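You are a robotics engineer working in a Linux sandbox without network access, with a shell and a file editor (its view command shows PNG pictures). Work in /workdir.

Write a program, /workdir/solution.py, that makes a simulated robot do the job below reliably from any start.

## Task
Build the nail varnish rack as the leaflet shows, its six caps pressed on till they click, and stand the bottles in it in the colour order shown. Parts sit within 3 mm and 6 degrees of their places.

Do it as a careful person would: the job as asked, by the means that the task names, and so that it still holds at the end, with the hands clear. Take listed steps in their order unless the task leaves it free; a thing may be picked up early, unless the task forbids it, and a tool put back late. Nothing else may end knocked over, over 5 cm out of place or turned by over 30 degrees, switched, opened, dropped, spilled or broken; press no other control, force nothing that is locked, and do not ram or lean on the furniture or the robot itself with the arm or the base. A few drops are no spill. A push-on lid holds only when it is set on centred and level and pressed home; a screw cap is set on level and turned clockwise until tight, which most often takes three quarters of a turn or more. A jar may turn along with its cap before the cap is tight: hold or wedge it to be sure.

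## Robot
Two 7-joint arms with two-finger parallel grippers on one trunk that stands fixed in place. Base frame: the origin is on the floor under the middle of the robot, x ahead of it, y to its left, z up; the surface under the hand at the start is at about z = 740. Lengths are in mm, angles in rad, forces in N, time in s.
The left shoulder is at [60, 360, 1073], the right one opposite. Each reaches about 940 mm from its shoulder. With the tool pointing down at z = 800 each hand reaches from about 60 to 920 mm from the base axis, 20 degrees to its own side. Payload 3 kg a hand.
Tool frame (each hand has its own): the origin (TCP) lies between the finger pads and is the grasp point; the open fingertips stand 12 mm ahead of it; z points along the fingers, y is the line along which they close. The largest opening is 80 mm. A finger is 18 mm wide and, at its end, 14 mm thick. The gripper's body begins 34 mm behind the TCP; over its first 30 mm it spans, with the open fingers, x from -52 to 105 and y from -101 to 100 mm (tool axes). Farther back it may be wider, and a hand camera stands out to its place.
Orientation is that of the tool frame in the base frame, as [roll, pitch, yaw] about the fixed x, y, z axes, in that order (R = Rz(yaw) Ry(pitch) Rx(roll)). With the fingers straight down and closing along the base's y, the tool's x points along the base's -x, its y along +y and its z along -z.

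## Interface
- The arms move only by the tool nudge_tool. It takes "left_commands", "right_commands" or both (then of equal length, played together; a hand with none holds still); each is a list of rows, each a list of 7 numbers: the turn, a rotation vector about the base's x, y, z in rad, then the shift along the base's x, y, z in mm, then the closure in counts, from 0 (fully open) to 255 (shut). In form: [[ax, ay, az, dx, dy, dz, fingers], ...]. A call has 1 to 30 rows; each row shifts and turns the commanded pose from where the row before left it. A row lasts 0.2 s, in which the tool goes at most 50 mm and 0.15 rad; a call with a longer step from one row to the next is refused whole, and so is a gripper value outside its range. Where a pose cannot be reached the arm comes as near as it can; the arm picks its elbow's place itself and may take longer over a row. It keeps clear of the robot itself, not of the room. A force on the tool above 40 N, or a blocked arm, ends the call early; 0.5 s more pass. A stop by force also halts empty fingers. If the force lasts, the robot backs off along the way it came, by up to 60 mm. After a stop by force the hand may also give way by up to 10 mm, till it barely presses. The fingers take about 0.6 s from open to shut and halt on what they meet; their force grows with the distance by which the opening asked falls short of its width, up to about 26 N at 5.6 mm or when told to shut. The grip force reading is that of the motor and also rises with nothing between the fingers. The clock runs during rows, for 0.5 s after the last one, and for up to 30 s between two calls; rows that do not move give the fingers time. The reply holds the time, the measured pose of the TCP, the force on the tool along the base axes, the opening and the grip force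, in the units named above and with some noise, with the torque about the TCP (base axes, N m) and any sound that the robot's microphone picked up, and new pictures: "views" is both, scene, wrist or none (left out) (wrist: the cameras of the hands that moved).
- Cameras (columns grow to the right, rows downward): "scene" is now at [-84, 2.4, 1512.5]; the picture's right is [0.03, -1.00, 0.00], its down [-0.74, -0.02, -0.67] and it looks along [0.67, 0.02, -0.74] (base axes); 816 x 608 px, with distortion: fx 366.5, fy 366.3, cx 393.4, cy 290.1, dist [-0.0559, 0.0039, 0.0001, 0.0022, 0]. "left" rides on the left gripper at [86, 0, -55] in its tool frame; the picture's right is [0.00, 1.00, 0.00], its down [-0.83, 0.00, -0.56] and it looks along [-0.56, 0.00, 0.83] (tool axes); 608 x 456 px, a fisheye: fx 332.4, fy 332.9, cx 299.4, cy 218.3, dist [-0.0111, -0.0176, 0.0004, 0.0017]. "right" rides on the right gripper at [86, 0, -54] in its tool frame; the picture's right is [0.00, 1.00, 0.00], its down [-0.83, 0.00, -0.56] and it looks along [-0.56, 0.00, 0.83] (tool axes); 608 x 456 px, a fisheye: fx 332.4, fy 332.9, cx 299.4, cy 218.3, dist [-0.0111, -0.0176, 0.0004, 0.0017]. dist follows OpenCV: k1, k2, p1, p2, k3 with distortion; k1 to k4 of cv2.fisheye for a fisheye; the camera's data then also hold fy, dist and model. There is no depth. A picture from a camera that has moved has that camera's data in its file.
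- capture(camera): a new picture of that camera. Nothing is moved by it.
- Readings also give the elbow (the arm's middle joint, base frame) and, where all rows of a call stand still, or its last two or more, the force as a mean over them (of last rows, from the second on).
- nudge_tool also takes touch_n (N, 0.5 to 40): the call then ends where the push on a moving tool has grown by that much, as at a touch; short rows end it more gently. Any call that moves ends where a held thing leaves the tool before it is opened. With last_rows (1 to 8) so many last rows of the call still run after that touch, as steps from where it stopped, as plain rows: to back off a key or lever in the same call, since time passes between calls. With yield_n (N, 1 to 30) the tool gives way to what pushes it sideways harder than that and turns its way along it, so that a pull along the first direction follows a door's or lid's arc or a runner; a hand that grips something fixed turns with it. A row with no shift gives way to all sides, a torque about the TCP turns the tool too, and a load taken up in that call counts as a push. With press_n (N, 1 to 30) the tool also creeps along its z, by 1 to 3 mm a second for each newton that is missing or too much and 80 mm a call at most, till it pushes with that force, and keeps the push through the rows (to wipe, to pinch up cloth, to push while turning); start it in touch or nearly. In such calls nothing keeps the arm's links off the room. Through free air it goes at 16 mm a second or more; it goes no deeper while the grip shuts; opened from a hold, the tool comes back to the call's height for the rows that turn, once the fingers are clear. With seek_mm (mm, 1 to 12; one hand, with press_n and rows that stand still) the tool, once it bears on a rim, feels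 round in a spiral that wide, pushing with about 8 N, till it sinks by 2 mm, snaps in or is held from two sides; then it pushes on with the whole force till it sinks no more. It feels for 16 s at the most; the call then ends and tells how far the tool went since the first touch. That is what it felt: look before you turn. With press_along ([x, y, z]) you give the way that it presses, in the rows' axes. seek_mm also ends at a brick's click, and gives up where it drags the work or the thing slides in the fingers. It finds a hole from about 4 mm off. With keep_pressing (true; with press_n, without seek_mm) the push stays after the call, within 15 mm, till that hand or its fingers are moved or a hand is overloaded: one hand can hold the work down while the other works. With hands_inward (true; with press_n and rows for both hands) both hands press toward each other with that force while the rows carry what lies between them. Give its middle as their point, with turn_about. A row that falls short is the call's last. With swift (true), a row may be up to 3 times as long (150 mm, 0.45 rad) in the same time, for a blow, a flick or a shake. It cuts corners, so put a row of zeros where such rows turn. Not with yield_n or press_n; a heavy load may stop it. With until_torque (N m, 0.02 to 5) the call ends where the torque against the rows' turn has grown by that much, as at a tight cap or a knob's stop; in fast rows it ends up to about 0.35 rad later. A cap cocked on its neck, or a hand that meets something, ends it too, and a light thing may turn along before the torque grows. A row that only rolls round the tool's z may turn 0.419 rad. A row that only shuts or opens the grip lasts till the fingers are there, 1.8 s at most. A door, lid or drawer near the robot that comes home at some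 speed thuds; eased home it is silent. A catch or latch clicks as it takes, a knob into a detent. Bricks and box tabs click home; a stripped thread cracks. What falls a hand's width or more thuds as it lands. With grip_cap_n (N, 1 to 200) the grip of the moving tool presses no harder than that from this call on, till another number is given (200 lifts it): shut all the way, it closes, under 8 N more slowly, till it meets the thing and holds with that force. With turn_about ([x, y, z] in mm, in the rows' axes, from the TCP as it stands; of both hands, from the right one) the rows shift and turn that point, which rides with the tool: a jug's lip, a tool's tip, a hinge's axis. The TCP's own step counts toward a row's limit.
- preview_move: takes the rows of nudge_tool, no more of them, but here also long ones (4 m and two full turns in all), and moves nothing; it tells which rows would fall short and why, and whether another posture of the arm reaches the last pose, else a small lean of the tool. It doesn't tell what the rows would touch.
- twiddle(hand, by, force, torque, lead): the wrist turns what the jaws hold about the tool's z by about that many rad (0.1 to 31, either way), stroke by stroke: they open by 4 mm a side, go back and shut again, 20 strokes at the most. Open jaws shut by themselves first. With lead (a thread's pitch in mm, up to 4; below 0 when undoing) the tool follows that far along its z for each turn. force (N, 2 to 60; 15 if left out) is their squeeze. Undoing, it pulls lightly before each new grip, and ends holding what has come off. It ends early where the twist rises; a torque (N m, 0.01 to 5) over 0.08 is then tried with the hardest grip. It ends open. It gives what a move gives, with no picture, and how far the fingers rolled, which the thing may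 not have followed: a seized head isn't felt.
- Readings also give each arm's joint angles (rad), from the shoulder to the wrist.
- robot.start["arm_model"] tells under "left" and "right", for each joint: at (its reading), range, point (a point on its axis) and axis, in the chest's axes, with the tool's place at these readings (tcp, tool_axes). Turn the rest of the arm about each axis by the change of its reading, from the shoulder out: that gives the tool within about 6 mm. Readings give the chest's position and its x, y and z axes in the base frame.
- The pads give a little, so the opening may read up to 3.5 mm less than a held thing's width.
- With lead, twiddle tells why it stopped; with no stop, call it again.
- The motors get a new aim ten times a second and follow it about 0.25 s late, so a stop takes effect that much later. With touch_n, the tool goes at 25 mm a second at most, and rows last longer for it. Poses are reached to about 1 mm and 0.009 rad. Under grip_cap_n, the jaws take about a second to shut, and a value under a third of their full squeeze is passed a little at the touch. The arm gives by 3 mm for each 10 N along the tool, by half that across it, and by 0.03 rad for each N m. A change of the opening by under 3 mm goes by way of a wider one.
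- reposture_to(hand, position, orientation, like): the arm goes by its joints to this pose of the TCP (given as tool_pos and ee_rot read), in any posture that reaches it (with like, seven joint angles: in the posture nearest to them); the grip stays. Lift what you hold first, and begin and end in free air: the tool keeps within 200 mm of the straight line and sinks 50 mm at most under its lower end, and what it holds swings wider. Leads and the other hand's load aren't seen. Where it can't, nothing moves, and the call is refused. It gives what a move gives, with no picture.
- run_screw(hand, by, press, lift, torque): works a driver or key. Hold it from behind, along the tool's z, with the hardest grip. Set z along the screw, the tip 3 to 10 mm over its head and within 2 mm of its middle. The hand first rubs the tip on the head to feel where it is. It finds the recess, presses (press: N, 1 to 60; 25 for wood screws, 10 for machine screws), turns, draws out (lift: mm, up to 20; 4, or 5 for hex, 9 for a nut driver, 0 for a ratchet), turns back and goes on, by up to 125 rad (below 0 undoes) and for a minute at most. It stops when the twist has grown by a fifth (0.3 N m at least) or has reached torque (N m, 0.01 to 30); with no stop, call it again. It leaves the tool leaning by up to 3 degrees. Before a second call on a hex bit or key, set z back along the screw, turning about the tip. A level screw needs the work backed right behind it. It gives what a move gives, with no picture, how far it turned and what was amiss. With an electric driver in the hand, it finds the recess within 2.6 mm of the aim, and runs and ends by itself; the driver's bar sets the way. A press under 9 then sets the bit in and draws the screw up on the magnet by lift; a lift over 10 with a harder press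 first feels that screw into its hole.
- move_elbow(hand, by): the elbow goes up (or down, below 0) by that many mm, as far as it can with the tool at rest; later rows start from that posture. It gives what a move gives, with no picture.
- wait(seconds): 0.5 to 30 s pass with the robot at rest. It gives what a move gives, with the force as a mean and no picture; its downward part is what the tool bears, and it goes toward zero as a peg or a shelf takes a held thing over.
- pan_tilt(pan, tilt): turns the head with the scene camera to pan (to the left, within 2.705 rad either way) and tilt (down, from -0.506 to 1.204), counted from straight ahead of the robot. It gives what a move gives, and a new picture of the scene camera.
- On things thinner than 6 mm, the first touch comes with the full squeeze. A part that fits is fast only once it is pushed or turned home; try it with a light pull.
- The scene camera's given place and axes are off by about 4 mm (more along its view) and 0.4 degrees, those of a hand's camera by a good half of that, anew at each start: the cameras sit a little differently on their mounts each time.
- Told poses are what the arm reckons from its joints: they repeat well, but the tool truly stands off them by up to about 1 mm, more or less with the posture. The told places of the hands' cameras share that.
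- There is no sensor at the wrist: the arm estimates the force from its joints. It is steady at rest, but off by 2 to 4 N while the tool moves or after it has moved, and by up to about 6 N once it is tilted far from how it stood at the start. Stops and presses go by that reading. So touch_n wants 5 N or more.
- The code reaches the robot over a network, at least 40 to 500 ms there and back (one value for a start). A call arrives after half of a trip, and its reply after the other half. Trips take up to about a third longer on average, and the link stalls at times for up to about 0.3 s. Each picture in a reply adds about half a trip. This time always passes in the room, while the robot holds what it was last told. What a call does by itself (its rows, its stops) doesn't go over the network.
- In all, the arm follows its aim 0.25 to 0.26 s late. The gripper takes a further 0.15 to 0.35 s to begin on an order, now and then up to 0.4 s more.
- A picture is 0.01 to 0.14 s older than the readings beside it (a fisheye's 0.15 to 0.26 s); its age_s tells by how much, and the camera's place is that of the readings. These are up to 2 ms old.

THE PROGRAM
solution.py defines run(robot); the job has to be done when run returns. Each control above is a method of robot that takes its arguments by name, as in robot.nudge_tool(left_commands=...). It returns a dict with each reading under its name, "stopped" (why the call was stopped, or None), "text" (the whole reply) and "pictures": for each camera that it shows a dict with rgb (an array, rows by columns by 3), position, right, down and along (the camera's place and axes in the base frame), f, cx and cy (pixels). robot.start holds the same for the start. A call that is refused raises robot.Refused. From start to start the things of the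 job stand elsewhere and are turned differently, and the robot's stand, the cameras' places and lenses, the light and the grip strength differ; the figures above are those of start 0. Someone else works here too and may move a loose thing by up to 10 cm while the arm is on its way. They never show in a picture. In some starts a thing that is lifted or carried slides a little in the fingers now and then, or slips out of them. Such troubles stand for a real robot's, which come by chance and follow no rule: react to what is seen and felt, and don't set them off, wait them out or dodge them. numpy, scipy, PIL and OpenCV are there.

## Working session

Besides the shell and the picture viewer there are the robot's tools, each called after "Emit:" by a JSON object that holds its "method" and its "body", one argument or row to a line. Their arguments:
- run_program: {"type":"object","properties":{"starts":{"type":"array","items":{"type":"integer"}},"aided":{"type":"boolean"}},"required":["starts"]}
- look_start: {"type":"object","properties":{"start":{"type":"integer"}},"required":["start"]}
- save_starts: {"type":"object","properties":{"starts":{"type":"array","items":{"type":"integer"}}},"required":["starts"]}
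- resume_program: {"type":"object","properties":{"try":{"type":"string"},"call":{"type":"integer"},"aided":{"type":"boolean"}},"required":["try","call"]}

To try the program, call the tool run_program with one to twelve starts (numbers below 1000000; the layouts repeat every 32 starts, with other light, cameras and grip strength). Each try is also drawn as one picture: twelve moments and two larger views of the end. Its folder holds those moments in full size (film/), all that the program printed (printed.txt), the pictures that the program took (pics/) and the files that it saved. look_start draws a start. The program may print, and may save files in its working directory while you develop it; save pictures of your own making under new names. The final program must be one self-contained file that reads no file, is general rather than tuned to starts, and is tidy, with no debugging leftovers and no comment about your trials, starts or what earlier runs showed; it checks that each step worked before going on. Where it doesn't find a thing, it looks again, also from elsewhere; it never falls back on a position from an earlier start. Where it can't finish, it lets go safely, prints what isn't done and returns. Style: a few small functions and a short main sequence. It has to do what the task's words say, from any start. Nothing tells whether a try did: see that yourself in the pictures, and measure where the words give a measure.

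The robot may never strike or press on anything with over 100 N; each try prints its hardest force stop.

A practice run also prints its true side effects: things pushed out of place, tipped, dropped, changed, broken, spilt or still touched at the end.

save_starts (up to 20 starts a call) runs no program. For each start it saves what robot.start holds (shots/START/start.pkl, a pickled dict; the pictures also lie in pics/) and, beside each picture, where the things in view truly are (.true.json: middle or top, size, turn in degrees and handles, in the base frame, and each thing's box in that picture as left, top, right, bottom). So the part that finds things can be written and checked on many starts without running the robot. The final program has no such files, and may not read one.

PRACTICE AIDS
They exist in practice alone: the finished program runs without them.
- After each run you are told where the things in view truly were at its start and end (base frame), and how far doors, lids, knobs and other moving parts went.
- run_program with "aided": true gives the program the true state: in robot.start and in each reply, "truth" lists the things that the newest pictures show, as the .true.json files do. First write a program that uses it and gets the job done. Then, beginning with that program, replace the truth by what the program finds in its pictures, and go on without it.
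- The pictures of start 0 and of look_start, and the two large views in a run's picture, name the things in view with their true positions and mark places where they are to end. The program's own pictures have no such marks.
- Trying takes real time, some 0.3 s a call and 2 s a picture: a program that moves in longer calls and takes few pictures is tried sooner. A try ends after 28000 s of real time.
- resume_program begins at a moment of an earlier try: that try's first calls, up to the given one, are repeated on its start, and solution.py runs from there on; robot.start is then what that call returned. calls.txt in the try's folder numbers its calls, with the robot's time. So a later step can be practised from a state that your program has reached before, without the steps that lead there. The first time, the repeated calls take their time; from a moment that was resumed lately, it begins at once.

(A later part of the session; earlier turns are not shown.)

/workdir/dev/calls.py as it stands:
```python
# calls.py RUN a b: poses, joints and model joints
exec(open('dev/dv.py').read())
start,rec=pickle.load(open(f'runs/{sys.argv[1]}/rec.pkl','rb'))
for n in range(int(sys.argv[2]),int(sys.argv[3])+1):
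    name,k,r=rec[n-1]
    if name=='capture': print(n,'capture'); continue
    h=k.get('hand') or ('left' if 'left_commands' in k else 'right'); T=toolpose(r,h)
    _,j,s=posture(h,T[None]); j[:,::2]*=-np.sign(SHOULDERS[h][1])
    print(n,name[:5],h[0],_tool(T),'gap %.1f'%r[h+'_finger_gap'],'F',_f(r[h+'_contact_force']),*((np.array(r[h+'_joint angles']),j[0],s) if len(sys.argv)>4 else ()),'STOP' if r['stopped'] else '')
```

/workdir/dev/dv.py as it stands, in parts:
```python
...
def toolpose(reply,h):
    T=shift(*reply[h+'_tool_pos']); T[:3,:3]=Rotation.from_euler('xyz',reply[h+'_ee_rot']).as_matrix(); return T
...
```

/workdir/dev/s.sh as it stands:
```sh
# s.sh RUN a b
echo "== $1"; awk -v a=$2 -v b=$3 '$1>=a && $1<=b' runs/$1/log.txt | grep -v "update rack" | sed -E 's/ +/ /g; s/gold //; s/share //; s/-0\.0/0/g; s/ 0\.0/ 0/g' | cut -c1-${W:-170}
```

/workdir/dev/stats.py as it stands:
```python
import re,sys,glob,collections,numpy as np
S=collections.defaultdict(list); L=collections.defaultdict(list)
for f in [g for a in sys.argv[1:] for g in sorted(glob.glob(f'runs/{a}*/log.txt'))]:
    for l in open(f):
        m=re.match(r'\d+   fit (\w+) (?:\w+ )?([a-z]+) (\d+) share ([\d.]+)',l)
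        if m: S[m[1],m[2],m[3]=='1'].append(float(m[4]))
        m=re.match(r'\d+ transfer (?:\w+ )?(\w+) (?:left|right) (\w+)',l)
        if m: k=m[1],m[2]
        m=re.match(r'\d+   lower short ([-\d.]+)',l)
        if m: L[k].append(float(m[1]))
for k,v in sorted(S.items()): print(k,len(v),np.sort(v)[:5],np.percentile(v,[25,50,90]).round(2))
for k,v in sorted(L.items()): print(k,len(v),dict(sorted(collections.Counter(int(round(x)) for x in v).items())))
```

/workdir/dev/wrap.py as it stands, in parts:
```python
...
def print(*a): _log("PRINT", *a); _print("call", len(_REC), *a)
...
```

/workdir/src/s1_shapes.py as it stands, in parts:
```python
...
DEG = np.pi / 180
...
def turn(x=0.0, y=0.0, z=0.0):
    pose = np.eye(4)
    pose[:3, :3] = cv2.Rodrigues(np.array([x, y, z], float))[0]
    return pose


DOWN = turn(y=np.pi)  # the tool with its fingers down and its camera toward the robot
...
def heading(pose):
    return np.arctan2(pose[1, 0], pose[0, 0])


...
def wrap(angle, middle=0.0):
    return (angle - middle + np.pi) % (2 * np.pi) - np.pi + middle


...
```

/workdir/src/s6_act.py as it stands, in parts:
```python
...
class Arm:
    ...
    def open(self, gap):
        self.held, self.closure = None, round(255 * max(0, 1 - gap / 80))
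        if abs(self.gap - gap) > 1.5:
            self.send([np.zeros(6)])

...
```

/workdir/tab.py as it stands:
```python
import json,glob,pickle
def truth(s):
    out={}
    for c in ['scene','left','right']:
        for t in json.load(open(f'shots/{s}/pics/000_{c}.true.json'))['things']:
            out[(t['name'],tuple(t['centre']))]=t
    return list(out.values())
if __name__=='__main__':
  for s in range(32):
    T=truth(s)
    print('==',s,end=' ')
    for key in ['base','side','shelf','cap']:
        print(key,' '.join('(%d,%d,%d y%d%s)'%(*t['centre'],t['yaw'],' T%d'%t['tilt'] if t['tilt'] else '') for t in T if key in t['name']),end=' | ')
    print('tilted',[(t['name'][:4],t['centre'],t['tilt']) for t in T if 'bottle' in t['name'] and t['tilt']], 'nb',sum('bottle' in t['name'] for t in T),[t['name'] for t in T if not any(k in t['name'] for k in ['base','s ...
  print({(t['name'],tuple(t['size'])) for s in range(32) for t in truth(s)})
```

```bash
cd /workdir && bash dev/s.sh 016_start162 84 150 | grep -v touch | cut -c1-150; bash dev/s.sh 016_start169 520 680 | grep -v "touch\|examine" | cut -c1-150
```

```text
== 016_start162
85 fit examine side 1 0.69 [0.0 0.1 0.1] [0 -0.1 -0.1] at [689.0 -227.8 746.6] T0 ERR [0.8 0.4 0.6] T0 yaw -0.3
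85 fit examine side 1 0.69 [-0.2 0 0] [0.0 0 0] at [688.8 -227.7 746.6] T0 ERR [0.6 0.4 0.6] T0 yaw -0.3
94 fit check_hold side 1 0.69 [-0.1 -0.1 -0.1] [-0.1 -0.1 -0.2] at [688.4 -163.4 785.4] T1 ERR [0.6 0 0.4] T1 yaw +0.3
94 fit aim base 2 0.65 [0.6 1.0 0.9] [0.0 0 0.3] at [689.3 -74.1 747.5] T0 ERR [1.3 1.0 1.5] T0 yaw 0
96 lower short 10.5 off [0.2 -0.3] F [-0.8 1.2 1.5] gap 9.6
101 fit check_hold side 1 0.69 [0.0 0.1 0] [0 -0.1 0.1] at [689.2 -161.3 784.4] T0 ERR [0.5 0.8 0.4] T1 yaw +0.1
101 fit aim base 2 0.59 [0 0.4 0] [0 0 0.2] at [689.2 -73.7 747.4] T0 ERR [1.3 1.4 1.4] T0 yaw +0.1
102 lower short 10.8 off [0.1 -0.8] F [-0.3 -0.6 0.2] gap 9.6
107 fit check_hold side 1 0.68 [0 0 0] [0.0 0.1 0.1] at [689.4 -161.7 784.0] T1 ERR [0.9 0.5 1.0] T1 yaw 0
107 fit aim base 2 0.60 [-0.3 -0.8 0] [0.0 0 -0.2] at [688.9 -74.5 747.4] T0 ERR [1.0 0.5 1.4] T0 yaw -0.1
110 lower short 10.0 off [0.5 0.2] F [2.4 0.3 -0.6] gap 9.6
115 fit check_hold side 1 0.68 [0.0 0 0] [0.0 0 0.1] at [688.4 -161.7 784.4] T1 ERR [0.0 0.3 0.4] T1 yaw -0.1
115 fit aim base 2 0.61 [0.0 0.4 0] [0.0 0 0] at [688.9 -74.1 747.4] T0 ERR [1.0 1.0 1.4] T0 yaw -0.1
117 lower short 11.7 off [-0.5 -0.1] F [-0.3 1.5 -0.8] gap 9.6
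122 fit check_hold side 1 0.68 [0.0 0 0] [0.0 0 0] at [688.8 -162.3 784.9] T0 ERR [0.9 0.1 0.9] T1 yaw -0.1
122 fit aim base 2 0.56 [0.7 0.1 0.8] [0.0 0 0.1] at [689.7 -74.0 748.2] T0 ERR [1.7 1.1 2.2] T0 yaw 0
125 lower short 7.9 off [2.2 -0.4] F [0.8 1.9 -1.2] gap 9.6
130 fit check_hold side 1 0.68 [0 0 0] [0 0 0] at [689.3 -161.1 785.6] T1 ERR [0.8 -0.1 0.6] T1 yaw -0.2
130 fit aim base 2 0.64 [-0.7 -0.3 -0.7] [0 0 -0.2] at [689.0 -74.3 747.5] T0 ERR [1.1 0.8 1.5] T0 yaw -0.2
133 lower short 10.6 off [0.9 -1.3] F [-0.2 -0.6 1.9] gap 9.6
138 fit check_hold side 1 0.69 [0 0 0] [0 0 0] at [688.8 -161.9 785.9] T0 ERR [0.1 0.2 0.9] T1 yaw -0.3
138 fit aim base 2 0.62 [0.1 -0.2 0.3] [0.0 0 0.1] at [689.0 -74.5 747.8] T0 ERR [1.1 0.5 1.8] T0 yaw 0
141 lower short 10.0 off [0.4 0.7] F [-0.2 2.6 1.6] gap 9.6
146 fit check_hold side 1 0.69 [0.0 0 0] [0.0 0 0] at [689.6 -162.4 785.5] T0 ERR [0.8 -0.3 0.5] T1 yaw -0.3
146 fit aim base 2 0.59 [0.5 0 0] [0.0 0 0] at [689.5 -74.5 747.8] T0 ERR [1.6 0.6 1.8] T0 yaw 0
148 lower short 12.1 off [-0.4 0] F [0.4 0.9 0.2] gap 9.6
149 PRINT Trouble: the side won't go in.
149 build 
== 016_start169
520 lower short 0 off [0.1 0.4] F [0.6 -2.0 0.9] gap 14.8
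523 > heard: snap
524 > heard: pop
526 fit check_seat cap 10 0.60 [-0.1 -0.8 -1.1] [0 0 0] at [688.8 36.7 822.8] T0 
526 transfer cap right relay cost 11.1 w16 [337.3 -57.7 756.6] tilt -37 yaw 133 -> [551.7 -153.7 763.6] tilt 32 yaw 135
544 fit check_hold cap 1 0.73 [2.2 0 -1.2] [-0.1 5.6 0.2] at [551.5 -153.8 768.6] T24 
544 PRINT Trouble: the cap can't be set down as it is held.
544 build 
582 update 8 views
582 fit find_rack base 10 0.56 [0.4 -0.2 -0.2] [0.2 0.1 0.1] at [689.3 124.5 745.5] T0 ERR [1.3 -0.5 -0.5] T0 yaw +0.1
582 transfer cap left SEAT cost 9.3 w16 [555.3 -142.5 762.9] tilt -49 yaw 39 -> [726.9 214.6 868.0] tilt 40 yaw -15
590 transfer cap right SEAT cost 10.0 w16 [558.0 -142.8 762.8] tilt -50 yaw 29 -> [729.1 206.2 868.0] tilt 40 yaw 45
612 fit check_hold cap 1 0.68 [2.9 -0.1 -0.1] [0.4 -7.4 -0.3] at [733.8 211.2 873.3] T7 
612 fit aim base 10 0.57 [-1.3 1.6 2.3] [0 0 -0.3] at [687.8 126.0 747.9] T0 ERR [-0.1 1.0 1.9] T0 yaw -0.3
614 fit check_hold cap 1 0.69 [-0.3 0 0.2] [0.1 -0.1 -0.1] at [734.4 213.9 875.7] T0 
614 fit aim base 10 0.30 [-2.1 -4.0 -1.4] [0 0 -0.7] at [685.7 122.0 746.6] T0 ERR [-2.3 -3.0 0.6] T0 yaw -1.0
614 PRINT Trouble: the rack isn't where it was.
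614 build 
651 update 8 views
651 fit find_rack base 10 0.58 [3.8 3.1 -1.0] [0.1 0 1.0] at [689.5 125.1 745.6] T0 ERR [1.5 0.1 -0.4] T0 yaw +0.1
```

```bash
cd /workdir && grep -h -o "heard: .*" runs/01[0-6]*/log.txt | sort | uniq -c; grep -H "pop" runs/01[0-6]*/log.txt | cut -c1-100; bash dev/s.sh 016_start169 500 526 | grep -v "touch\|examine" | cut -c1-150; python3 dev/calls.py 016_start169 518 526
```

```text
      3 heard: pop
      2 heard: pop', 'stopped in row 2 (left hand): it sank and bears again, or is held from two sides; the commanded pose is now th']
    193 heard: snap
      6 heard: snap stops so far: 2, the hardest at 40 N
      2 heard: snap touch
      1 heard: snap', 'stopped in row 2 (left hand): it sank and bears again, or is held from two sides; the commanded pose is now th']
     22 heard: snap']
      1 heard: snap, pop
      1 heard: thud stopped (left hand): the held thing left the tool; the commanded pose is now the measured one
runs/010_start74/log.txt:224     > nudge_tool ['the left tool went since the first touch: [-3.8, 0.9
runs/010_start74/log.txt:231     > nudge_tool ['the left tool went since the first touch: [2.8, -0.7
runs/014_start102/log.txt:198     > heard: pop
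runs/015_start106/log.txt:416     > heard: snap, pop
runs/016_start169/log.txt:524     > heard: pop
runs/016_start173/log.txt:229     > heard: pop
== 016_start169
500 fit check_seat cap 9 0.60 [-0.1 0.1 0] [0 0 -0.1] at [688.8 213.8 823.5] T0 
500 transfer cap right SEAT cost 3.0 w16 [365.2 10.9 755.5] tilt 1 yaw 60 -> [689.1 37.8 838.6] tilt 0 yaw 0
518 fit check_hold cap 1 0.71 [-0.8 0 0.2] [-0.3 -0.6 0] at [690.2 38.1 848.5] T1 
518 fit aim base 9 0.59 [0.0 -0.3 0.3] [0.0 0 -0.2] at [689.0 125.5 746.8] T0 ERR [1.0 0.5 0.8] T0 yaw 0
520 lower short 0 off [0.1 0.4] F [0.6 -2.0 0.9] gap 14.8
523 > heard: snap
524 > heard: pop
526 fit check_seat cap 10 0.60 [-0.1 -0.8 -1.1] [0 0 0] at [688.8 36.7 822.8] T0 
526 transfer cap right relay cost 11.1 w16 [337.3 -57.7 756.6] tilt -37 yaw 133 -> [551.7 -153.7 763.6] tilt 32 yaw 135
518 capture
519 nudge r [688.3 38.1 862.2] tilt -0 yaw -0 gap 14.8 F [0.9 -1.6 0.2] 
520 nudge r [688.8 38.0 839.2] tilt -0 yaw -0 gap 14.8 F [0.6 -2.0 0.9] STOP
521 nudge r [688.9 38.1 839.0] tilt -0 yaw -0 gap 14.8 F [-1.2 -1.5 3.8] 
522 nudge r [689.1 38.4 838.8] tilt -0 yaw -0 gap 14.8 F [-2.1 -2.4 6.9] 
523 nudge r [689.0 38.7 837.9] tilt -0 yaw -0 gap 14.8 F [-3.9 -2.3 9.1] 
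524 nudge r [689.0 38.5 838.0] tilt -0 yaw -0 gap 27.9 F [0.0 -1.3 0.1] 
525 nudge r [688.7 38.5 893.1] tilt -0 yaw -0 gap 27.9 F [1.2 -1.5 -1.8] 
526 capture
```

```bash
cd /workdir && python3 dev/calls.py 014_start102 194 199; python3 dev/calls.py 015_start106 412 419; python3 dev/calls.py 016_start173 224 230; cat > dev/snaps.py <<'P'
exec(open('dev/dv.py').read())
R=[]
for d in [d for a in sys.argv[1:] for d in sorted(glob.glob(f'runs/{a}*'))]:
    start,rec=pickle.load(open(d+'/rec.pkl','rb'))
    for i,(name,k,r) in enumerate(rec):
        if 'snap' in r['text']:
            h='left' if 'left_commands' in k else 'right'
            R.append((*r[h+'_contact_force'],any('pop' in x[2]['text'] for x in rec[i:i+3])))
R=np.array(R); print(len(R)); print('Fz',np.percentile(R[:,2],[0,5,25,50,75,95,100])); print('lateral',np.percentile(norm(R[:,:2],axis=1),[0,25,50,75,95,100])); print(R[R[:,3]>0])
P
python3 dev/snaps.py 014 015 016; grep -h "truly, at the end" -r runs/014_start102/*.txt | head -2 | cut -c1-200; ls runs/016_start173; python3 - <<'P'
import pickle
s,rec=pickle.load(open('/workdir/runs/016_start169/rec.pkl','rb'))
t=rec[525][2]['truth']; t=t['things'] if isinstance(t,dict) else t
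print([q for q in t if 'cap' in q['name']]); print(rec[523][2]['text'][-400:])
for n,(a,b,r) in enumerate(rec):
    t=r.get('truth')
    if t and a=='capture':
        t=t['things'] if isinstance(t,dict) else t
        c=[(q['centre'],q['tilt']) for q in t if 'cap' in q['name']]
        if c and c!=globals().get('l'): print(n+1,c); l=c
P
```

```text
194 nudge l [675.2 -71.2 807.5] tilt -1 yaw 35 gap 15.0 F [-2.8 1.0 10.2] 
195 nudge l [675.2 -71.1 807.4] tilt -1 yaw 35 gap 15.0 F [-3.5 0.1 13.6] 
196 nudge l [675.4 -71.4 807.4] tilt -1 yaw 35 gap 15.0 F [-4.9 1.2 17.3] 
197 nudge l [675.5 -71.3 807.3] tilt -1 yaw 35 gap 15.0 F [-5.2 2.1 18.6] 
198 nudge l [675.3 -71.3 808.0] tilt -1 yaw 35 gap 28.1 F [-0.3 -1.1 0.6] 
199 nudge l [674.5 -70.7 855.8] tilt -1 yaw 35 gap 28.1 F [-0.1 -0.1 0.9] 
412 nudge l [735.0 112.9 888.9] tilt -0 yaw -15 gap 14.8 F [0.0 -0.9 0.1] 
413 nudge l [735.2 112.8 867.4] tilt -0 yaw -15 gap 14.8 F [-1.6 -0.9 -0.4] STOP
414 nudge l [735.2 112.7 867.3] tilt -0 yaw -15 gap 14.8 F [-1.8 -0.7 1.7] 
415 nudge l [735.4 112.5 867.2] tilt 0 yaw -15 gap 14.8 F [-3.5 0.2 5.3] 
416 nudge l [735.4 112.1 866.4] tilt -0 yaw -15 gap 14.8 F [-3.7 -0.6 7.5] 
417 nudge l [735.2 112.3 866.4] tilt -0 yaw -15 gap 27.7 F [-1.0 -0.8 1.0] 
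418 nudge l [735.8 112.6 921.3] tilt -0 yaw -15 gap 27.7 F [-1.6 -1.4 -1.9] 
419 capture
224 nudge l [642.9 212.2 834.6] tilt -0 yaw 0 gap 15.0 F [1.1 1.7 1.3] 
225 nudge l [643.3 212.4 811.8] tilt -0 yaw 0 gap 15.0 F [-1.0 0.5 -0.3] STOP
226 nudge l [643.6 212.2 811.6] tilt -0 yaw 0 gap 15.0 F [-2.0 0.8 2.9] 
227 nudge l [643.7 212.1 811.5] tilt -0 yaw 0 gap 15.0 F [-3.8 1.1 7.5] 
228 nudge l [643.5 212.3 810.6] tilt -0 yaw 0 gap 15.0 F [-3.1 1.9 9.6] 
229 nudge l [643.6 212.3 810.3] tilt -0 yaw 0 gap 27.8 F [-1.2 1.5 -1.7] 
230 nudge l [643.3 212.3 865.2] tilt -0 yaw 0 gap 27.8 F [-0.9 1.7 -0.9] 
171
Fz [-0.9   6.7   8.5   9.6  10.95 12.45 18.6 ]
lateral [0.14 2.4  3.42 4.62 6.49 8.45]
[[-5.2  2.1 18.6  1. ]
 [-3.7 -0.6  7.5  1. ]
 [-3.9 -2.3  9.1  1. ]
 [-3.1  1.9  9.6  1. ]]
calls.txt
film
film.png
log.txt
pics
printed.txt
rec.pkl
solution.py
states.pkl
[{'name': 'gold end cap', 'centre': [642.0, 37.0, 804.0], 'size': [16.0, 16.0, 14.0], 'yaw': 170.0, 'tilt': 0, 'foot_top_z': [797.0, 811.0]}]
ight_wrist_torque: [0.21, -0.06, -0.03]
right_finger_gap: 27.9
right_grasp_force: 0.1
right_joint angles: [0.574, 0.901, -0.01, 1.299, 0.002, 0.949, 0.571]
right_elbow: [310.9, -198.1, 1204.9]
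right joints allow a turn about the tool's z of: [1.745, -4.538]
chest position: [-0.0, -0.1, 1073.0]
chest axes: [[1.0, 0.0, 0.0], [0.0, 1.0, 0.0], [0.0, 0.0, 1.0]]
head pan, tilt: [0.079, 0.829]
heard: pop
5 [([775.0, 592.0, 747.0], 0)]
37 [([827.0, 115.0, 750.0], 29)]
43 [([775.0, 592.0, 747.0], 0)]
47 [([827.0, 115.0, 750.0], 29)]
63 [([487.0, 200.0, 767.0], 3)]
68 [([488.0, 200.0, 747.0], 0)]
75 [([775.0, 592.0, 747.0], 0)]
86 [([488.0, 200.0, 747.0], 0)]
114 [([775.0, 592.0, 747.0], 0)]
162 [([488.0, 200.0, 747.0], 0)]
225 [([775.0, 592.0, 747.0], 0)]
228 [([488.0, 200.0, 747.0], 0)]
231 [([775.0, 592.0, 747.0], 0)]
317 [([488.0, 200.0, 747.0], 0)]
328 [([775.0, 592.0, 747.0], 0)]
331 [([488.0, 200.0, 747.0], 0)]
334 [([775.0, 592.0, 747.0], 0)]
371 [([488.0, 200.0, 747.0], 0)]
406 [([775.0, 592.0, 747.0], 0)]
419 [([488.0, 200.0, 747.0], 0)]
431 [([775.0, 592.0, 747.0], 0)]
467 [([643.0, 37.0, 827.0], 1)]
476 [([642.0, 38.0, 802.0], 0)]
481 [([488.0, 200.0, 747.0], 0)]
492 [([642.0, 38.0, 802.0], 0)]
526 [([642.0, 37.0, 804.0], 0)]
599 [([688.0, 213.0, 830.0], 0)]
628 [([642.0, 37.0, 804.0], 0)]
631 [([688.0, 213.0, 830.0], 0)]
634 [([642.0, 37.0, 804.0], 0)]
692 [([688.0, 213.0, 830.0], 0)]
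695 [([642.0, 37.0, 804.0], 0)]
706 [([688.0, 213.0, 830.0], 0)]
712 [([642.0, 37.0, 804.0], 0)]
```

```bash
cd /workdir
grep -B3 -h "first touch" runs/009*/log.txt runs/010*/log.txt runs/011*/log.txt 2>/dev/null | grep -E "first touch|check_hold" | cut -c1-260 | sed -E 's/ +/ /g' | head -24; grep -n "seek" old/src_v1/*.py old/*.py | head -5; python3 - <<'P'
import pickle,glob
n=0
for d in glob.glob('/workdir/runs/01[456]*'):
    s,rec=pickle.load(open(d+'/rec.pkl','rb'))
    for a,b,r in rec:
        if a!='nudge_tool' and 'heard' in r['text']: print(d,a,r['text'][-60:])
print([r['text'] for a,b,r in rec if a=='capture'][3][:300])
P
```

```text
73 > nudge_tool ['the right tool went since the first touch: [3.9, 3.0, -7.3]', 'stopped in row 2 (right hand): it sank and bears again, or is held from two sides; the commanded pose is now t']
224 > nudge_tool ['the left tool went since the first touch: [-3.8, 0.9, -0.1]', 'heard: pop', 'stopped in row 2 (left hand): it sank and bears again, or is held from two sides; the commanded pose is now th']
231 > nudge_tool ['the left tool went since the first touch: [2.8, -0.7, 0.6]', 'heard: pop', 'stopped in row 2 (left hand): it sank and bears again, or is held from two sides; the commanded pose is now th']
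522 > nudge_tool ['the left tool went since the first touch: [0.1, 0.4, -0.8]', 'heard: snap', 'stopped in row 2 (left hand): it sank and bears again, or is held from two sides; the commanded pose is now th']
297 > nudge_tool ['the left tool went since the first touch: [0.8, -1.1, -0.4]']
303 > nudge_tool ['the left tool went since the first touch: [-2.3, 1.2, -1.6]']
old/src_v1/s5_act.py:241:                arm.send([np.zeros(6)] * 2, press_n=8, seek_mm=3, press_along=[0, 0, -1])
/workdir/runs/015_start109 reposture_to ng left the tool; the commanded pose is now the measured one
takengrep: old/*.py: No such file or directory
```

```bash
cd /workdir && cat > dev/miss.py <<'P'
exec(open('dev/dv.py').read())
import re
kind=sys.argv[1]; N=collections.Counter()
for d in [d for a in sys.argv[2:] for d in sorted(glob.glob(f'runs/{a}*'))]:
    start,rec=pickle.load(open(d+'/rec.pkl','rb')); L=[]
    for l in open(d+'/log.txt'):
        if m:=re.match(r'\d+ transfer (?:\w+ )?(\w+) (left|right) (\w+)',l): k=m[1],m[3]; h=m[2]; L=[]
        if (m:=re.match(r'(\d+)   lower short ([-\d.]+)',l)) and k==(kind,'SEAT'):
            T=toolpose(rec[int(m[1])-1][2],h); L.append((T,float(m[2])))
            if float(m[2])<4.5:
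                N[len(L)]+=1
                if len(L)>1: print(d[5:].replace('_start',':'),m[1],'t%.0f'%(np.arcsin(-T[2,0])/DEG),' '.join('(%.1f %.1f %.1f|%.0f)'%(*((A-T)[:3,3]@turn(z=heading(T@DOWN))[:3,:3])[:2],wrap(heading(A)-heading(T))/DEG,s) for A,s in L[:-1]))
print(N)
P
python3 dev/miss.py side 014 015 016; python3 dev/miss.py shelf 014 015 016;  python3 dev/miss.py cap 014 015 016 | tail -22
```

```text
014:102 53 t-0 (-1.0 -0.3 -0.3|10)
014:102 80 t-0 (0.5 0.9 -0.3|10)
014:120 187 t-10 (-0.9 -0.7 -0.5|11)
014:125 95 t21 (-0.7 1.0 0.2|10)
015:108 116 t-10 (-1.0 -0.0 -0.1|10) (-2.2 1.9 -0.6|11) (-2.4 -0.7 0.0|12)
015:112 170 t-30 (-0.3 1.8 -0.1|12) (-0.3 0.7 -0.2|9) (-2.0 1.7 -0.5|10) (1.1 0.3 -0.4|9) (-3.2 0.3 0.1|11) (0.1 1.0 -0.5|10)
015:115 192 t1 (-2.1 0.2 0.1|13) (-1.0 -0.6 -0.4|12) (-3.7 0.0 -0.4|13)
015:121 179 t1 (-1.1 0.5 0.0|9)
015:123 149 t-0 (-0.4 0.3 -0.1|9)
016:161 53 t0 (-1.6 2.9 -0.1|11)
016:161 81 t0 (0.4 -1.2 0.0|10)
016:162 77 t-0 (0.1 -0.3 -0.3|12)
016:171 99 t0 (0.5 0.6 0.4|10)
016:172 79 t11 (1.6 0.4 -0.4|11)
016:173 125 t0 (0.8 0.3 0.0|12)
016:175 83 t-20 (-0.8 0.4 -0.1|10)
Counter({1: 47, 2: 13, 4: 2, 7: 1})
014:114 114 t13 (3.4 0.6 -0.9|29) (3.1 -0.2 -1.4|17) (3.7 1.3 -0.9|21)
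014:117 175 t-4 (-0.0 0.8 0.1|27) (1.2 0.1 0.1|27) (-1.2 1.1 0.1|29) (2.2 0.7 0.1|28)
014:117 201 t-2 (-0.7 -0.1 0.3|21)
014:119 123 t7 (0.7 0.0 -0.2|17)
015:100 109 t-1 (-0.8 1.1 -0.1|28)
015:100 138 t-0 (0.7 -0.0 0.0|27)
015:115 282 t8 (4.0 0.3 0.9|12) (1.4 -0.7 0.5|21)
015:149 203 t-10 (0.1 1.4 0.0|28)
015:149 240 t-0 (0.0 0.0 0.5|28) (0.3 0.8 0.4|28)
015:157 233 t7 (-0.0 -0.1 0.3|16)
016:171 148 t14 (0.8 -0.0 -0.4|14) (-1.4 -0.1 0.1|6) (-1.9 1.4 -0.3|13)
016:171 199 t17 (1.0 0.2 0.3|16)
016:173 178 t-7 (-0.4 0.9 0.2|18)
Counter({1: 79, 2: 8, 4: 2, 3: 2, 5: 1})
015:100 322 t29 (1.9 0.4 0.0|9) (2.2 -1.2 -0.2|8)
015:106 497 t35 (1.9 -0.5 -0.2|9) (2.1 -0.7 -0.3|9)
015:110 289 t-19 (-0.6 -0.7 -0.5|6)
015:112 336 t1 (2.7 -0.1 0.0|9) (1.8 -0.3 0.0|8)
015:112 367 t1 (0.6 -1.1 -0.5|8)
015:112 435 t11 (1.5 0.5 0.1|10) (0.5 -0.5 0.1|9)
015:112 482 t33 (1.3 0.1 0.3|9) (2.0 0.5 -0.1|8)
015:112 552 t36 (2.6 0.9 -0.4|10) (1.9 -1.0 -0.8|9)
015:115 535 t10 (1.6 -0.8 0.5|9) (2.2 0.1 0.4|9)
015:123 250 t2 (1.1 2.0 0.0|9) (0.5 -0.2 0.0|8)
015:123 362 t9 (1.3 -0.7 -0.1|10) (1.4 -0.2 -0.1|10)
015:157 308 t1 (0.1 -1.0 -0.1|7)
015:157 455 t41 (2.6 -0.5 -0.9|8) (3.2 0.0 -0.9|8)
016:161 175 t-10 (0.1 0.0 0.0|9)
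016:161 270 t-0 (-1.5 -0.3 0.4|9)
016:165 216 t-0 (0.6 -0.1 0.0|8) (1.4 -0.3 -0.1|8)
016:167 336 t28 (1.5 1.2 0.7|9) (1.7 0.6 0.9|9)
016:168 198 t0 (-0.0 0.1 0.0|9)
016:168 314 t-18 (0.6 0.3 -0.2|8)
016:174 333 t9 (0.5 0.8 -0.3|9) (0.3 0.6 0.1|8)
016:174 399 t9 (1.9 -0.4 0.0|10) (2.0 -0.1 0.0|10)
Counter({1: 144, 3: 14, 2: 10, 5: 3})
```

```bash
cd /workdir && sed -n '1,37p;60,216p' src/s3_find.py | grep -v '^$'
```

```text
# ---------------------------------------------------------------- finding things
CELL = 3.0  # of the maps of the table
FOUND, SURE = 0.42, 0.62  # the shares of a thing's edges that show it to be there, and that leave no doubt
LEANING = (4, 4, 6, 7, 7, 5)  # how far the pose of a thing may be off that leans on something
def resting(kind, *rotation):
    """The pose of a turned thing that rests with its middle over the origin."""
    shape, pose = SHAPES[kind], turn(*rotation)
    return shift(*-carry(pose, shape.middle)[:2], -carry(pose, shape.corners)[:, 2].min()) @ pose
RESTS = {kind: [resting(kind)] for kind in SHAPES}
RESTS["bottle"] += [resting("bottle", 0, np.pi / 2)]
RESTS["cap"] += [resting("cap", 0, np.pi / 2), resting("cap", 0, np.pi)]
RESTS["side"] += [resting("side", np.pi / 2), resting("side", -np.pi / 2)]
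CAP_TUMBLES = [shift(z=7) @ turn(*turn(z=way * DEG)[:3, 0] * tilt * DEG) @ shift(z=-7)
               for tilt, way in [*itertools.product((45, 90, 135), range(0, 360, 45)), (180, 0)]]
def ground(floors, points):
    """The height under points of the table, or of the flat things that lie on it there."""
    z = np.full(points.shape[:-1], TABLE_Z)
    for floor in floors:
        local = carry(turn(z=-heading(floor.pose)), points - floor.pose[:3, 3])
        for low, high in floor.shape.boxes:
            z = np.maximum(z, (floor.pose[2, 3] + high[2]) * ((local > low) & (local < high))[..., :2].all(-1))
    return z
def slack(mat, thing):
    """How far a thing's pose may be off; across the mat's edge it may lean too."""
    leaning = np.ptp(ground([mat], thing.points + 3 * unit(thing.points - thing.middle))) > 0
    return (3, 3, 3, 3, 3, 4) if leaning else (3, 3, 0.3, 0.1, 0.1, 4)
def has_its_colour(thing):
    """Tells whether the pictures show a cap or bottle in its colour, or a side white."""
    colour, size = "white" if thing.kind == "side" else thing.colour, thing.shape.high
    body = carry(thing.pose, size * (0.7 * RING + (0.4 if thing.colour else 0.12) * UP))[None]
    return not colour or np.mean([sample(view.likeness(colour), view.pixels(body)) for view in thing.views]) > 0.25
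def refit_resting(things, views, others, mat, spread, guesses=()):
    """Like refit, but what would sink into the table or the mat is drawn back along the line of sight."""
    first, share = things[0], refit(things, views, others, spread, guesses=guesses)
    ray, thinnest = views[0].eye - first.middle, (first.shape.middle - first.shape.low).min()
    depth = max(TABLE_Z - first.points[:, 2].min(), ground([mat], first.middle) + thinnest - first.middle[2])
    if depth > 1.5:
        for thing in things:
            thing.pose = shift(*ray / ray[2] * (depth - 0.5)) @ thing.pose
        share = refit(things, views, others, (2, 2, 0.02, 0.05, 0.05, 2))
    return share
def locate(things, views, others, mat):
    """Fits things to the best of the pictures. Gives the share of their edges that was found, less if they lean."""
    first = things[0]
    first.views = best_views(views, things, others)
    if not first.views or not has_its_colour(first):
        return 0.0
    share, unleaned = refit_resting(things, first.views, others, mat, slack(mat, first)), first.pose
    if 0.2 < share < (FOUND + 0.1 if first.colour else SURE) and len(things) == 1:
        tumbles = first.pose @ CAP_TUMBLES if first.kind == "cap" else ()
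        leaning = refit_resting(things, first.views, others, mat, LEANING, tumbles) - 0.05
        share, first.pose = max((share, unleaned), (leaning, first.pose), key=lambda pair: pair[0])
    return share
class Search:
    """Looks for things on the table and on some floors, in those parts of pictures that nothing known explains."""
    def __init__(self, views, known, floors, low, high):
        self.views, self.known, self.floors = views, list(known), floors
        self.masks = [view.free_of([thing for thing in known if thing not in floors]) for view in views]
        self.grid = np.dstack(np.meshgrid(*(np.arange(a, b, CELL) for a, b in zip(low, high)), 0.0, indexing="ij"))
        self.grid[..., 2] = ground(floors, self.grid)
        self.places, self.colours = {}, {}
    def claim(self, things):
        self.known += things
        self.masks = [mask * view.free_of(things) for mask, view in zip(self.masks, self.views)]
    def chart(self, what, height):
        """A map of a colour at a height, or of the edges there as complex numbers that tell their direction."""
        if height not in self.places:
            self.places[height] = [np.float32(view.pixels(self.grid + height * UP)) for view in self.views]
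        if what not in self.colours:
            self.colours = {key: images for key, images in self.colours.items() if key == "black"}
            self.colours[what] = [np.float32(view.rgb) @ CONTRASTS.T if what == "edges" else view.likeness(what) for view in self.views]
        total, weights = 0, 0.7  # what few pictures show counts for less
        for view, mask, places, image in zip(self.views, self.masks, self.places[height], self.colours[what]):
            flat, rays = sample(image, places), np.float32(view.eye - self.grid - height * UP)
            if what == "edges":
                flat = ((cv2.Sobel(flat, -1, 0, 1) + 1j * cv2.Sobel(flat, -1, 1, 0)) ** 2).sum(-1)
                flat = -flat / (abs(flat) + 40 ** 2)
            weight = sample(mask, places) / (1 + ((rays[..., 0] ** 2 + rays[..., 1] ** 2) / rays[..., 2] ** 2) ** 2)
            total, weights = total + weight * flat, weights + weight
        return total / weights
    def peaks(self, marks, rest, step, count):
        """The poses, with their scores, in which a resting thing's marks (map, points, values) match best."""
        best, headings = np.full(self.grid.shape[:2], -1.0), np.zeros(self.grid.shape[:2])
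        for angle in np.arange(0, 360, step) * DEG:
            score = 0
            for chart, points, values in marks:
                cells = np.rint(carry(turn(z=angle), points)[:, :2] / CELL).astype(int)
                size = abs(cells).max() + 3
                kernel = np.zeros((2 * size + 1,) * 2, complex)
                np.add.at(kernel, tuple(cells.T + size), values * (np.exp(2j * angle) if np.iscomplexobj(chart) else 1))
                for part in (np.real, np.imag)[:1 + np.iscomplexobj(chart)]:
                    soft = cv2.GaussianBlur(np.float32(part(kernel)), (0, 0), 1)
                    score += cv2.filter2D(np.float32(part(chart)), -1, soft, borderType=cv2.BORDER_CONSTANT)
            headings[score > best], best = angle, np.maximum(best, score)
        for _ in range(count):
            cell = np.unravel_index(np.argmax(best), best.shape)
            yield best[cell], shift(*self.grid[cell]) @ turn(z=headings[cell]) @ rest
            best[norm(self.grid - self.grid[cell], axis=-1) < 14] = -1
    def by_edges(self, things, count):
        """Scored guesses at the pose of the first of some things that rest over the origin."""
        above = View({"rgb": np.zeros((99, 99, 3)), "f": 100, "cx": 50, "cy": 50}, shift(z=1e4) @ turn(x=np.pi))
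        points, tangents = above.outline(things, [])
        levels, keep, marks = (points[:, 2] + 4) // 28, points[:, 2] > 3, []
        for level in np.unique(levels[keep]):
            here = keep & (levels == level)
            if here.sum() > 8:
                directions = (tangents[here, 0] + 1j * tangents[here, 1]) ** 2
                marks.append((self.chart("edges", np.median(points[here, 2]).round()), points[here], directions / keep.sum()))
        return list(self.peaks(marks, things[0].pose, 5, count))
    def by_colours(self, thing, count):
        """Scored guesses at the pose of a cap or bottle. White doesn't stand out from the table."""
        marks, standing = [], thing.pose[2, 2] > 0.9
        around = RING if standing else RING[::6]
        patches = [(thing.colour, 12, 15), (thing.colour, 24, 15), ("black", 48, 8), ("black", 66, 8)]
        patches = patches if thing.kind == "bottle" else [(thing.colour, 7, 8)]
        for what, z, radius in patches:
            middle, values = carry(thing.pose, z * UP), (0.3, 0) if what == "white" else (1, -1)
            marks.append((self.chart(what, middle[2].round()), middle + np.vstack([0.4 * radius * around, (radius + 12) * around]),
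                          np.repeat(values, len(around)) / len(around) / len(patches)))
        return list(self.peaks(marks, thing.pose, 360 if standing else 15, count))
    def guesses(self, kind, colour):
        things = [Thing(kind, colour, rest) for rest in RESTS[kind][:1 if kind == "cap" else None]]
        scored = [guess for thing in things for guess in (self.by_colours(thing, 15) if colour else self.by_edges([thing], 20))]
        yield from (pose for score, pose in sorted(scored, key=lambda guess: -guess[0]) if score > 0.12)
    def taken(self, thing):
        return any(other.holds(thing.middle, -3 if other in self.floors else 5) for other in self.known)
    def candidates(self, kind, colour, hints):
        """Things fitted to the pictures. The worse one fits, the more other guesses are tried before it is believed.
        A cap is so small that its colour tells more than its edges."""
        shares, (least, sure) = {}, (0.35, 0.35) if kind == "cap" else (FOUND, SURE)
        for tried, pose in enumerate(itertools.chain(hints, self.guesses(kind, colour), [None] * 40)):
            thing = Thing(kind, colour, pose)
            if pose is not None and not self.taken(thing):
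                shares[thing] = locate([thing], self.views, self.known, self.floors[0])
            for thing in sorted(shares, key=shares.get, reverse=True):
                if shares[thing] > least + (sure - least) * 0.9 ** tried:
                    del shares[thing]
                    yield thing
    def find(self, kind, colour, hints):
        for thing in self.candidates(kind, colour, hints):
            if not self.taken(thing):
                self.claim([thing])
                yield thing
    def find_rack(self, rack):
        """Moves the base, with what is built on it, to where it is seen; tells whether it is."""
        guesses = [pose for _, pose in self.by_edges([part.at(part.seat) for part in rack], 4)]
        refit(rack, self.views, self.known, (3, 3, 3, 1, 1, 4), guesses=guesses)
        if len(rack) == 1:
            rack[0].pose = rack[0].pose @ turn(z=np.pi * (rack[0].pose[0, 0] < 0))
        return locate(rack, self.views, self.known, self.floors[0]) > FOUND
def find_mat(views):
    mat = Thing("mat", pose=np.eye(4))
    mat.pose, *guesses = (pose @ turn(z=np.pi * (pose[0, 0] < 0))
                          for _, pose in Search(views, [], [], (400, -600), (1000, 650)).by_edges([mat], 8))
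    return mat if refit([mat], views, [], (4, 4, 0.02, 0.002, 0.002, 2), guesses=guesses) > 0.36 else None
def find_leaflet(views, mat):
    """The leaflet leans behind the mat's left half."""
    leaflet = Thing("leaflet", pose=mat.pose @ shift(180, 350, 5) @ turn(y=0.5))
    refit([leaflet], best_views(views, [leaflet], [])[:3], [], (8, 12, 0.5, 0.1, 0.3, 2),
          guesses=[leaflet.pose @ shift(y=y) for y in range(-100, 100, 25) if y])
    return leaflet
```

```bash
cd /workdir && python3 dev/stats.py 014 015 016 | grep -E "check_|aim"; sed -n '/^def refit(/,/^def /p' src/s2_vision.py; cat dev/fake.py dev/fakes.sh; ls tables
```

```text
('aim', 'base', False) 655 [0.3  0.41 0.43 0.43 0.43] [0.54 0.58 0.69]
('aim', 'base', True) 54 [0.5  0.51 0.52 0.53 0.55] [0.6  0.65 0.7 ]
('check_hold', 'bottle', True) 345 [0.37 0.43 0.45 0.48 0.48] [0.65 0.7  0.77]
('check_hold', 'cap', True) 291 [0.54 0.54 0.56 0.56 0.57] [0.66 0.69 0.74]
('check_hold', 'shelf', True) 140 [0.66 0.67 0.68 0.68 0.69] [0.76 0.79 0.83]
('check_hold', 'side', True) 104 [0.62 0.62 0.63 0.63 0.63] [0.67 0.68 0.73]
('check_seat', 'bottle', False) 219 [0.45 0.45 0.45 0.45 0.46] [0.54 0.57 0.63]
('check_seat', 'bottle', True) 219 [0.4  0.49 0.52 0.53 0.57] [0.66 0.7  0.78]
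('check_seat', 'cap', False) 169 [0.49 0.49 0.51 0.51 0.52] [0.57 0.6  0.66]
('check_seat', 'shelf', False) 92 [0.3  0.39 0.49 0.49 0.5 ] [0.6  0.65 0.74]
('check_seat', 'shelf', True) 92 [0.14 0.37 0.75 0.78 0.78] [0.82 0.84 0.87]
('check_seat', 'side', False) 63 [0.53 0.54 0.57 0.57 0.58] [0.64 0.66 0.69]
('check_seat', 'side', True) 63 [0.67 0.67 0.7  0.7  0.71] [0.74 0.75 0.79]
def refit(things, views, others, spread, frame=None, guesses=()):
    """Moves things to where the pictures show them, trying further guesses at the pose of the first one too.
    Gives the share of their edges that was found."""
    others, fitted = [other for other in others if other not in things], []
    for pose in (things[0].pose, *guesses):
        jump = pose @ inv(things[0].pose)
        move, share = fit([thing.at(jump @ thing.pose) for thing in things], views, others, spread, frame)
        merit = share + 0.015 * (not fitted) + 0.08 * sum(hole_seen(view, things[0].at(move @ pose)) for view in views[:1])
        fitted.append((merit, share, move @ jump))
    _, share, move = max(fitted, key=lambda result: result[0])
    for thing in things:
        thing.pose = move @ thing.pose
    return share


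PAD_CORNERS = ((8.7, 1.5, 9.2), (8.7, 9.4, 9.4), (10.5, 8.4, -6.4), (8.7, 7.55, -6.7), (-6.5, 7.15, -7.0), (-8, 0.8, -6.1))


def pad_edges(gap):
# dry run of planning with a perfect kinematic robot and known things: fake.py LAYOUT | RUN CALL
__name__='x'; exec(open('dev/push.py').read())
class Fake:
    replay=1
    class Refused(Exception): pass
    def __init__(s): s.T={'left':shift(602,285,1072)@DOWN,'right':shift(642,-189,1018)@DOWN}; s.g={h:80 for h in HANDS}; s.t=0; s.start=s.reply()
    def reply(s):
        r={'stopped':None,'text':'time snap'}
        for h in HANDS: r.update({h+'_tool_pos':s.T[h][:3,3].copy(),h+'_ee_rot':Rotation.from_matrix(s.T[h][:3,:3]).as_euler('xyz'),h+'_finger_gap':s.g[h],h+'_joint angles':[0]*7,h+'_contact_force':[0,0,0]})
        return r
    def reposture_to(s,hand,position,orientation,like):
        s.T[hand]=shift(*position); s.T[hand][:3,:3]=Rotation.from_euler('xyz',orientation).as_matrix(); s.t+=2; LEGS.append((hand,s.T[hand].copy(),like)); return s.reply()
    def nudge_tool(s,left_commands=None,right_commands=None,**k):
        h='left' if left_commands else 'right'; s.t+=.8
        for r in left_commands or right_commands:
            assert norm(r[:3])<=.15 and norm(r[3:6])<=50,r
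            s.T[h][:3,:3]=turn(*r[:3])[:3,:3]@s.T[h][:3,:3]; s.T[h][:3,3]+=r[3:6]; s.g[h]=80*(1-r[6]/255) if r[6]<255 else W[0]; s.t+=.2
        return s.reply()
LEGS=[]; W=[0]; _p=Builder.pick
def pick(s,a,t,tr): W[0]=tr.width; return _p(s,a,t,tr)
Builder.pick=pick; Arm.look=lambda s:None; refit_resting=refit=lambda *a,**k:.9
a=sys.argv[1]
TAB=loadtable(a,int(sys.argv[2])) if 'start' in a else maketable(*pickle.load(open(f'tables/{a}.pkl','rb'))) if os.path.exists(f'tables/{a}.pkl') else truthtable(int(a))
exec(os.environ.get('EDIT',''))
def survey(s,*a): s.table=TAB
Builder.survey=survey
R=Fake(); run(R); _print("\n".join(l for l in _LOG if ' lower' not in l and not ('SEAT cost 3' in l) and 'build' not in l),R.t)
pickle.dump(LEGS,open(f'/tmp/legs_{a}.pkl','wb'))
echo "$@" | tr ' ' '\n' | xargs -P2 -I{} sh -c 'python3 dev/fake.py {} > /tmp/k{}.txt 2>&1'
for n in "$@"; do echo "== $n: $(grep -c transfer /tmp/k$n.txt) transfers; $(tail -1 /tmp/k$n.txt | cut -c1-100)"; grep -E "cost (1[0-9]|[2-9][0-9])|push|PRINT Tr" /tmp/k$n.txt | sed -E 's/transfer //; s/\.[0-9]([] ])/\1/g' | cut -c1-130 | head -${H:-5}; done
0.pkl
1.pkl
10.pkl
108.pkl
13.pkl
18.pkl
20.pkl
21.pkl
23.pkl
24.pkl
25.pkl
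6.pkl
8.pkl
9.pkl
```

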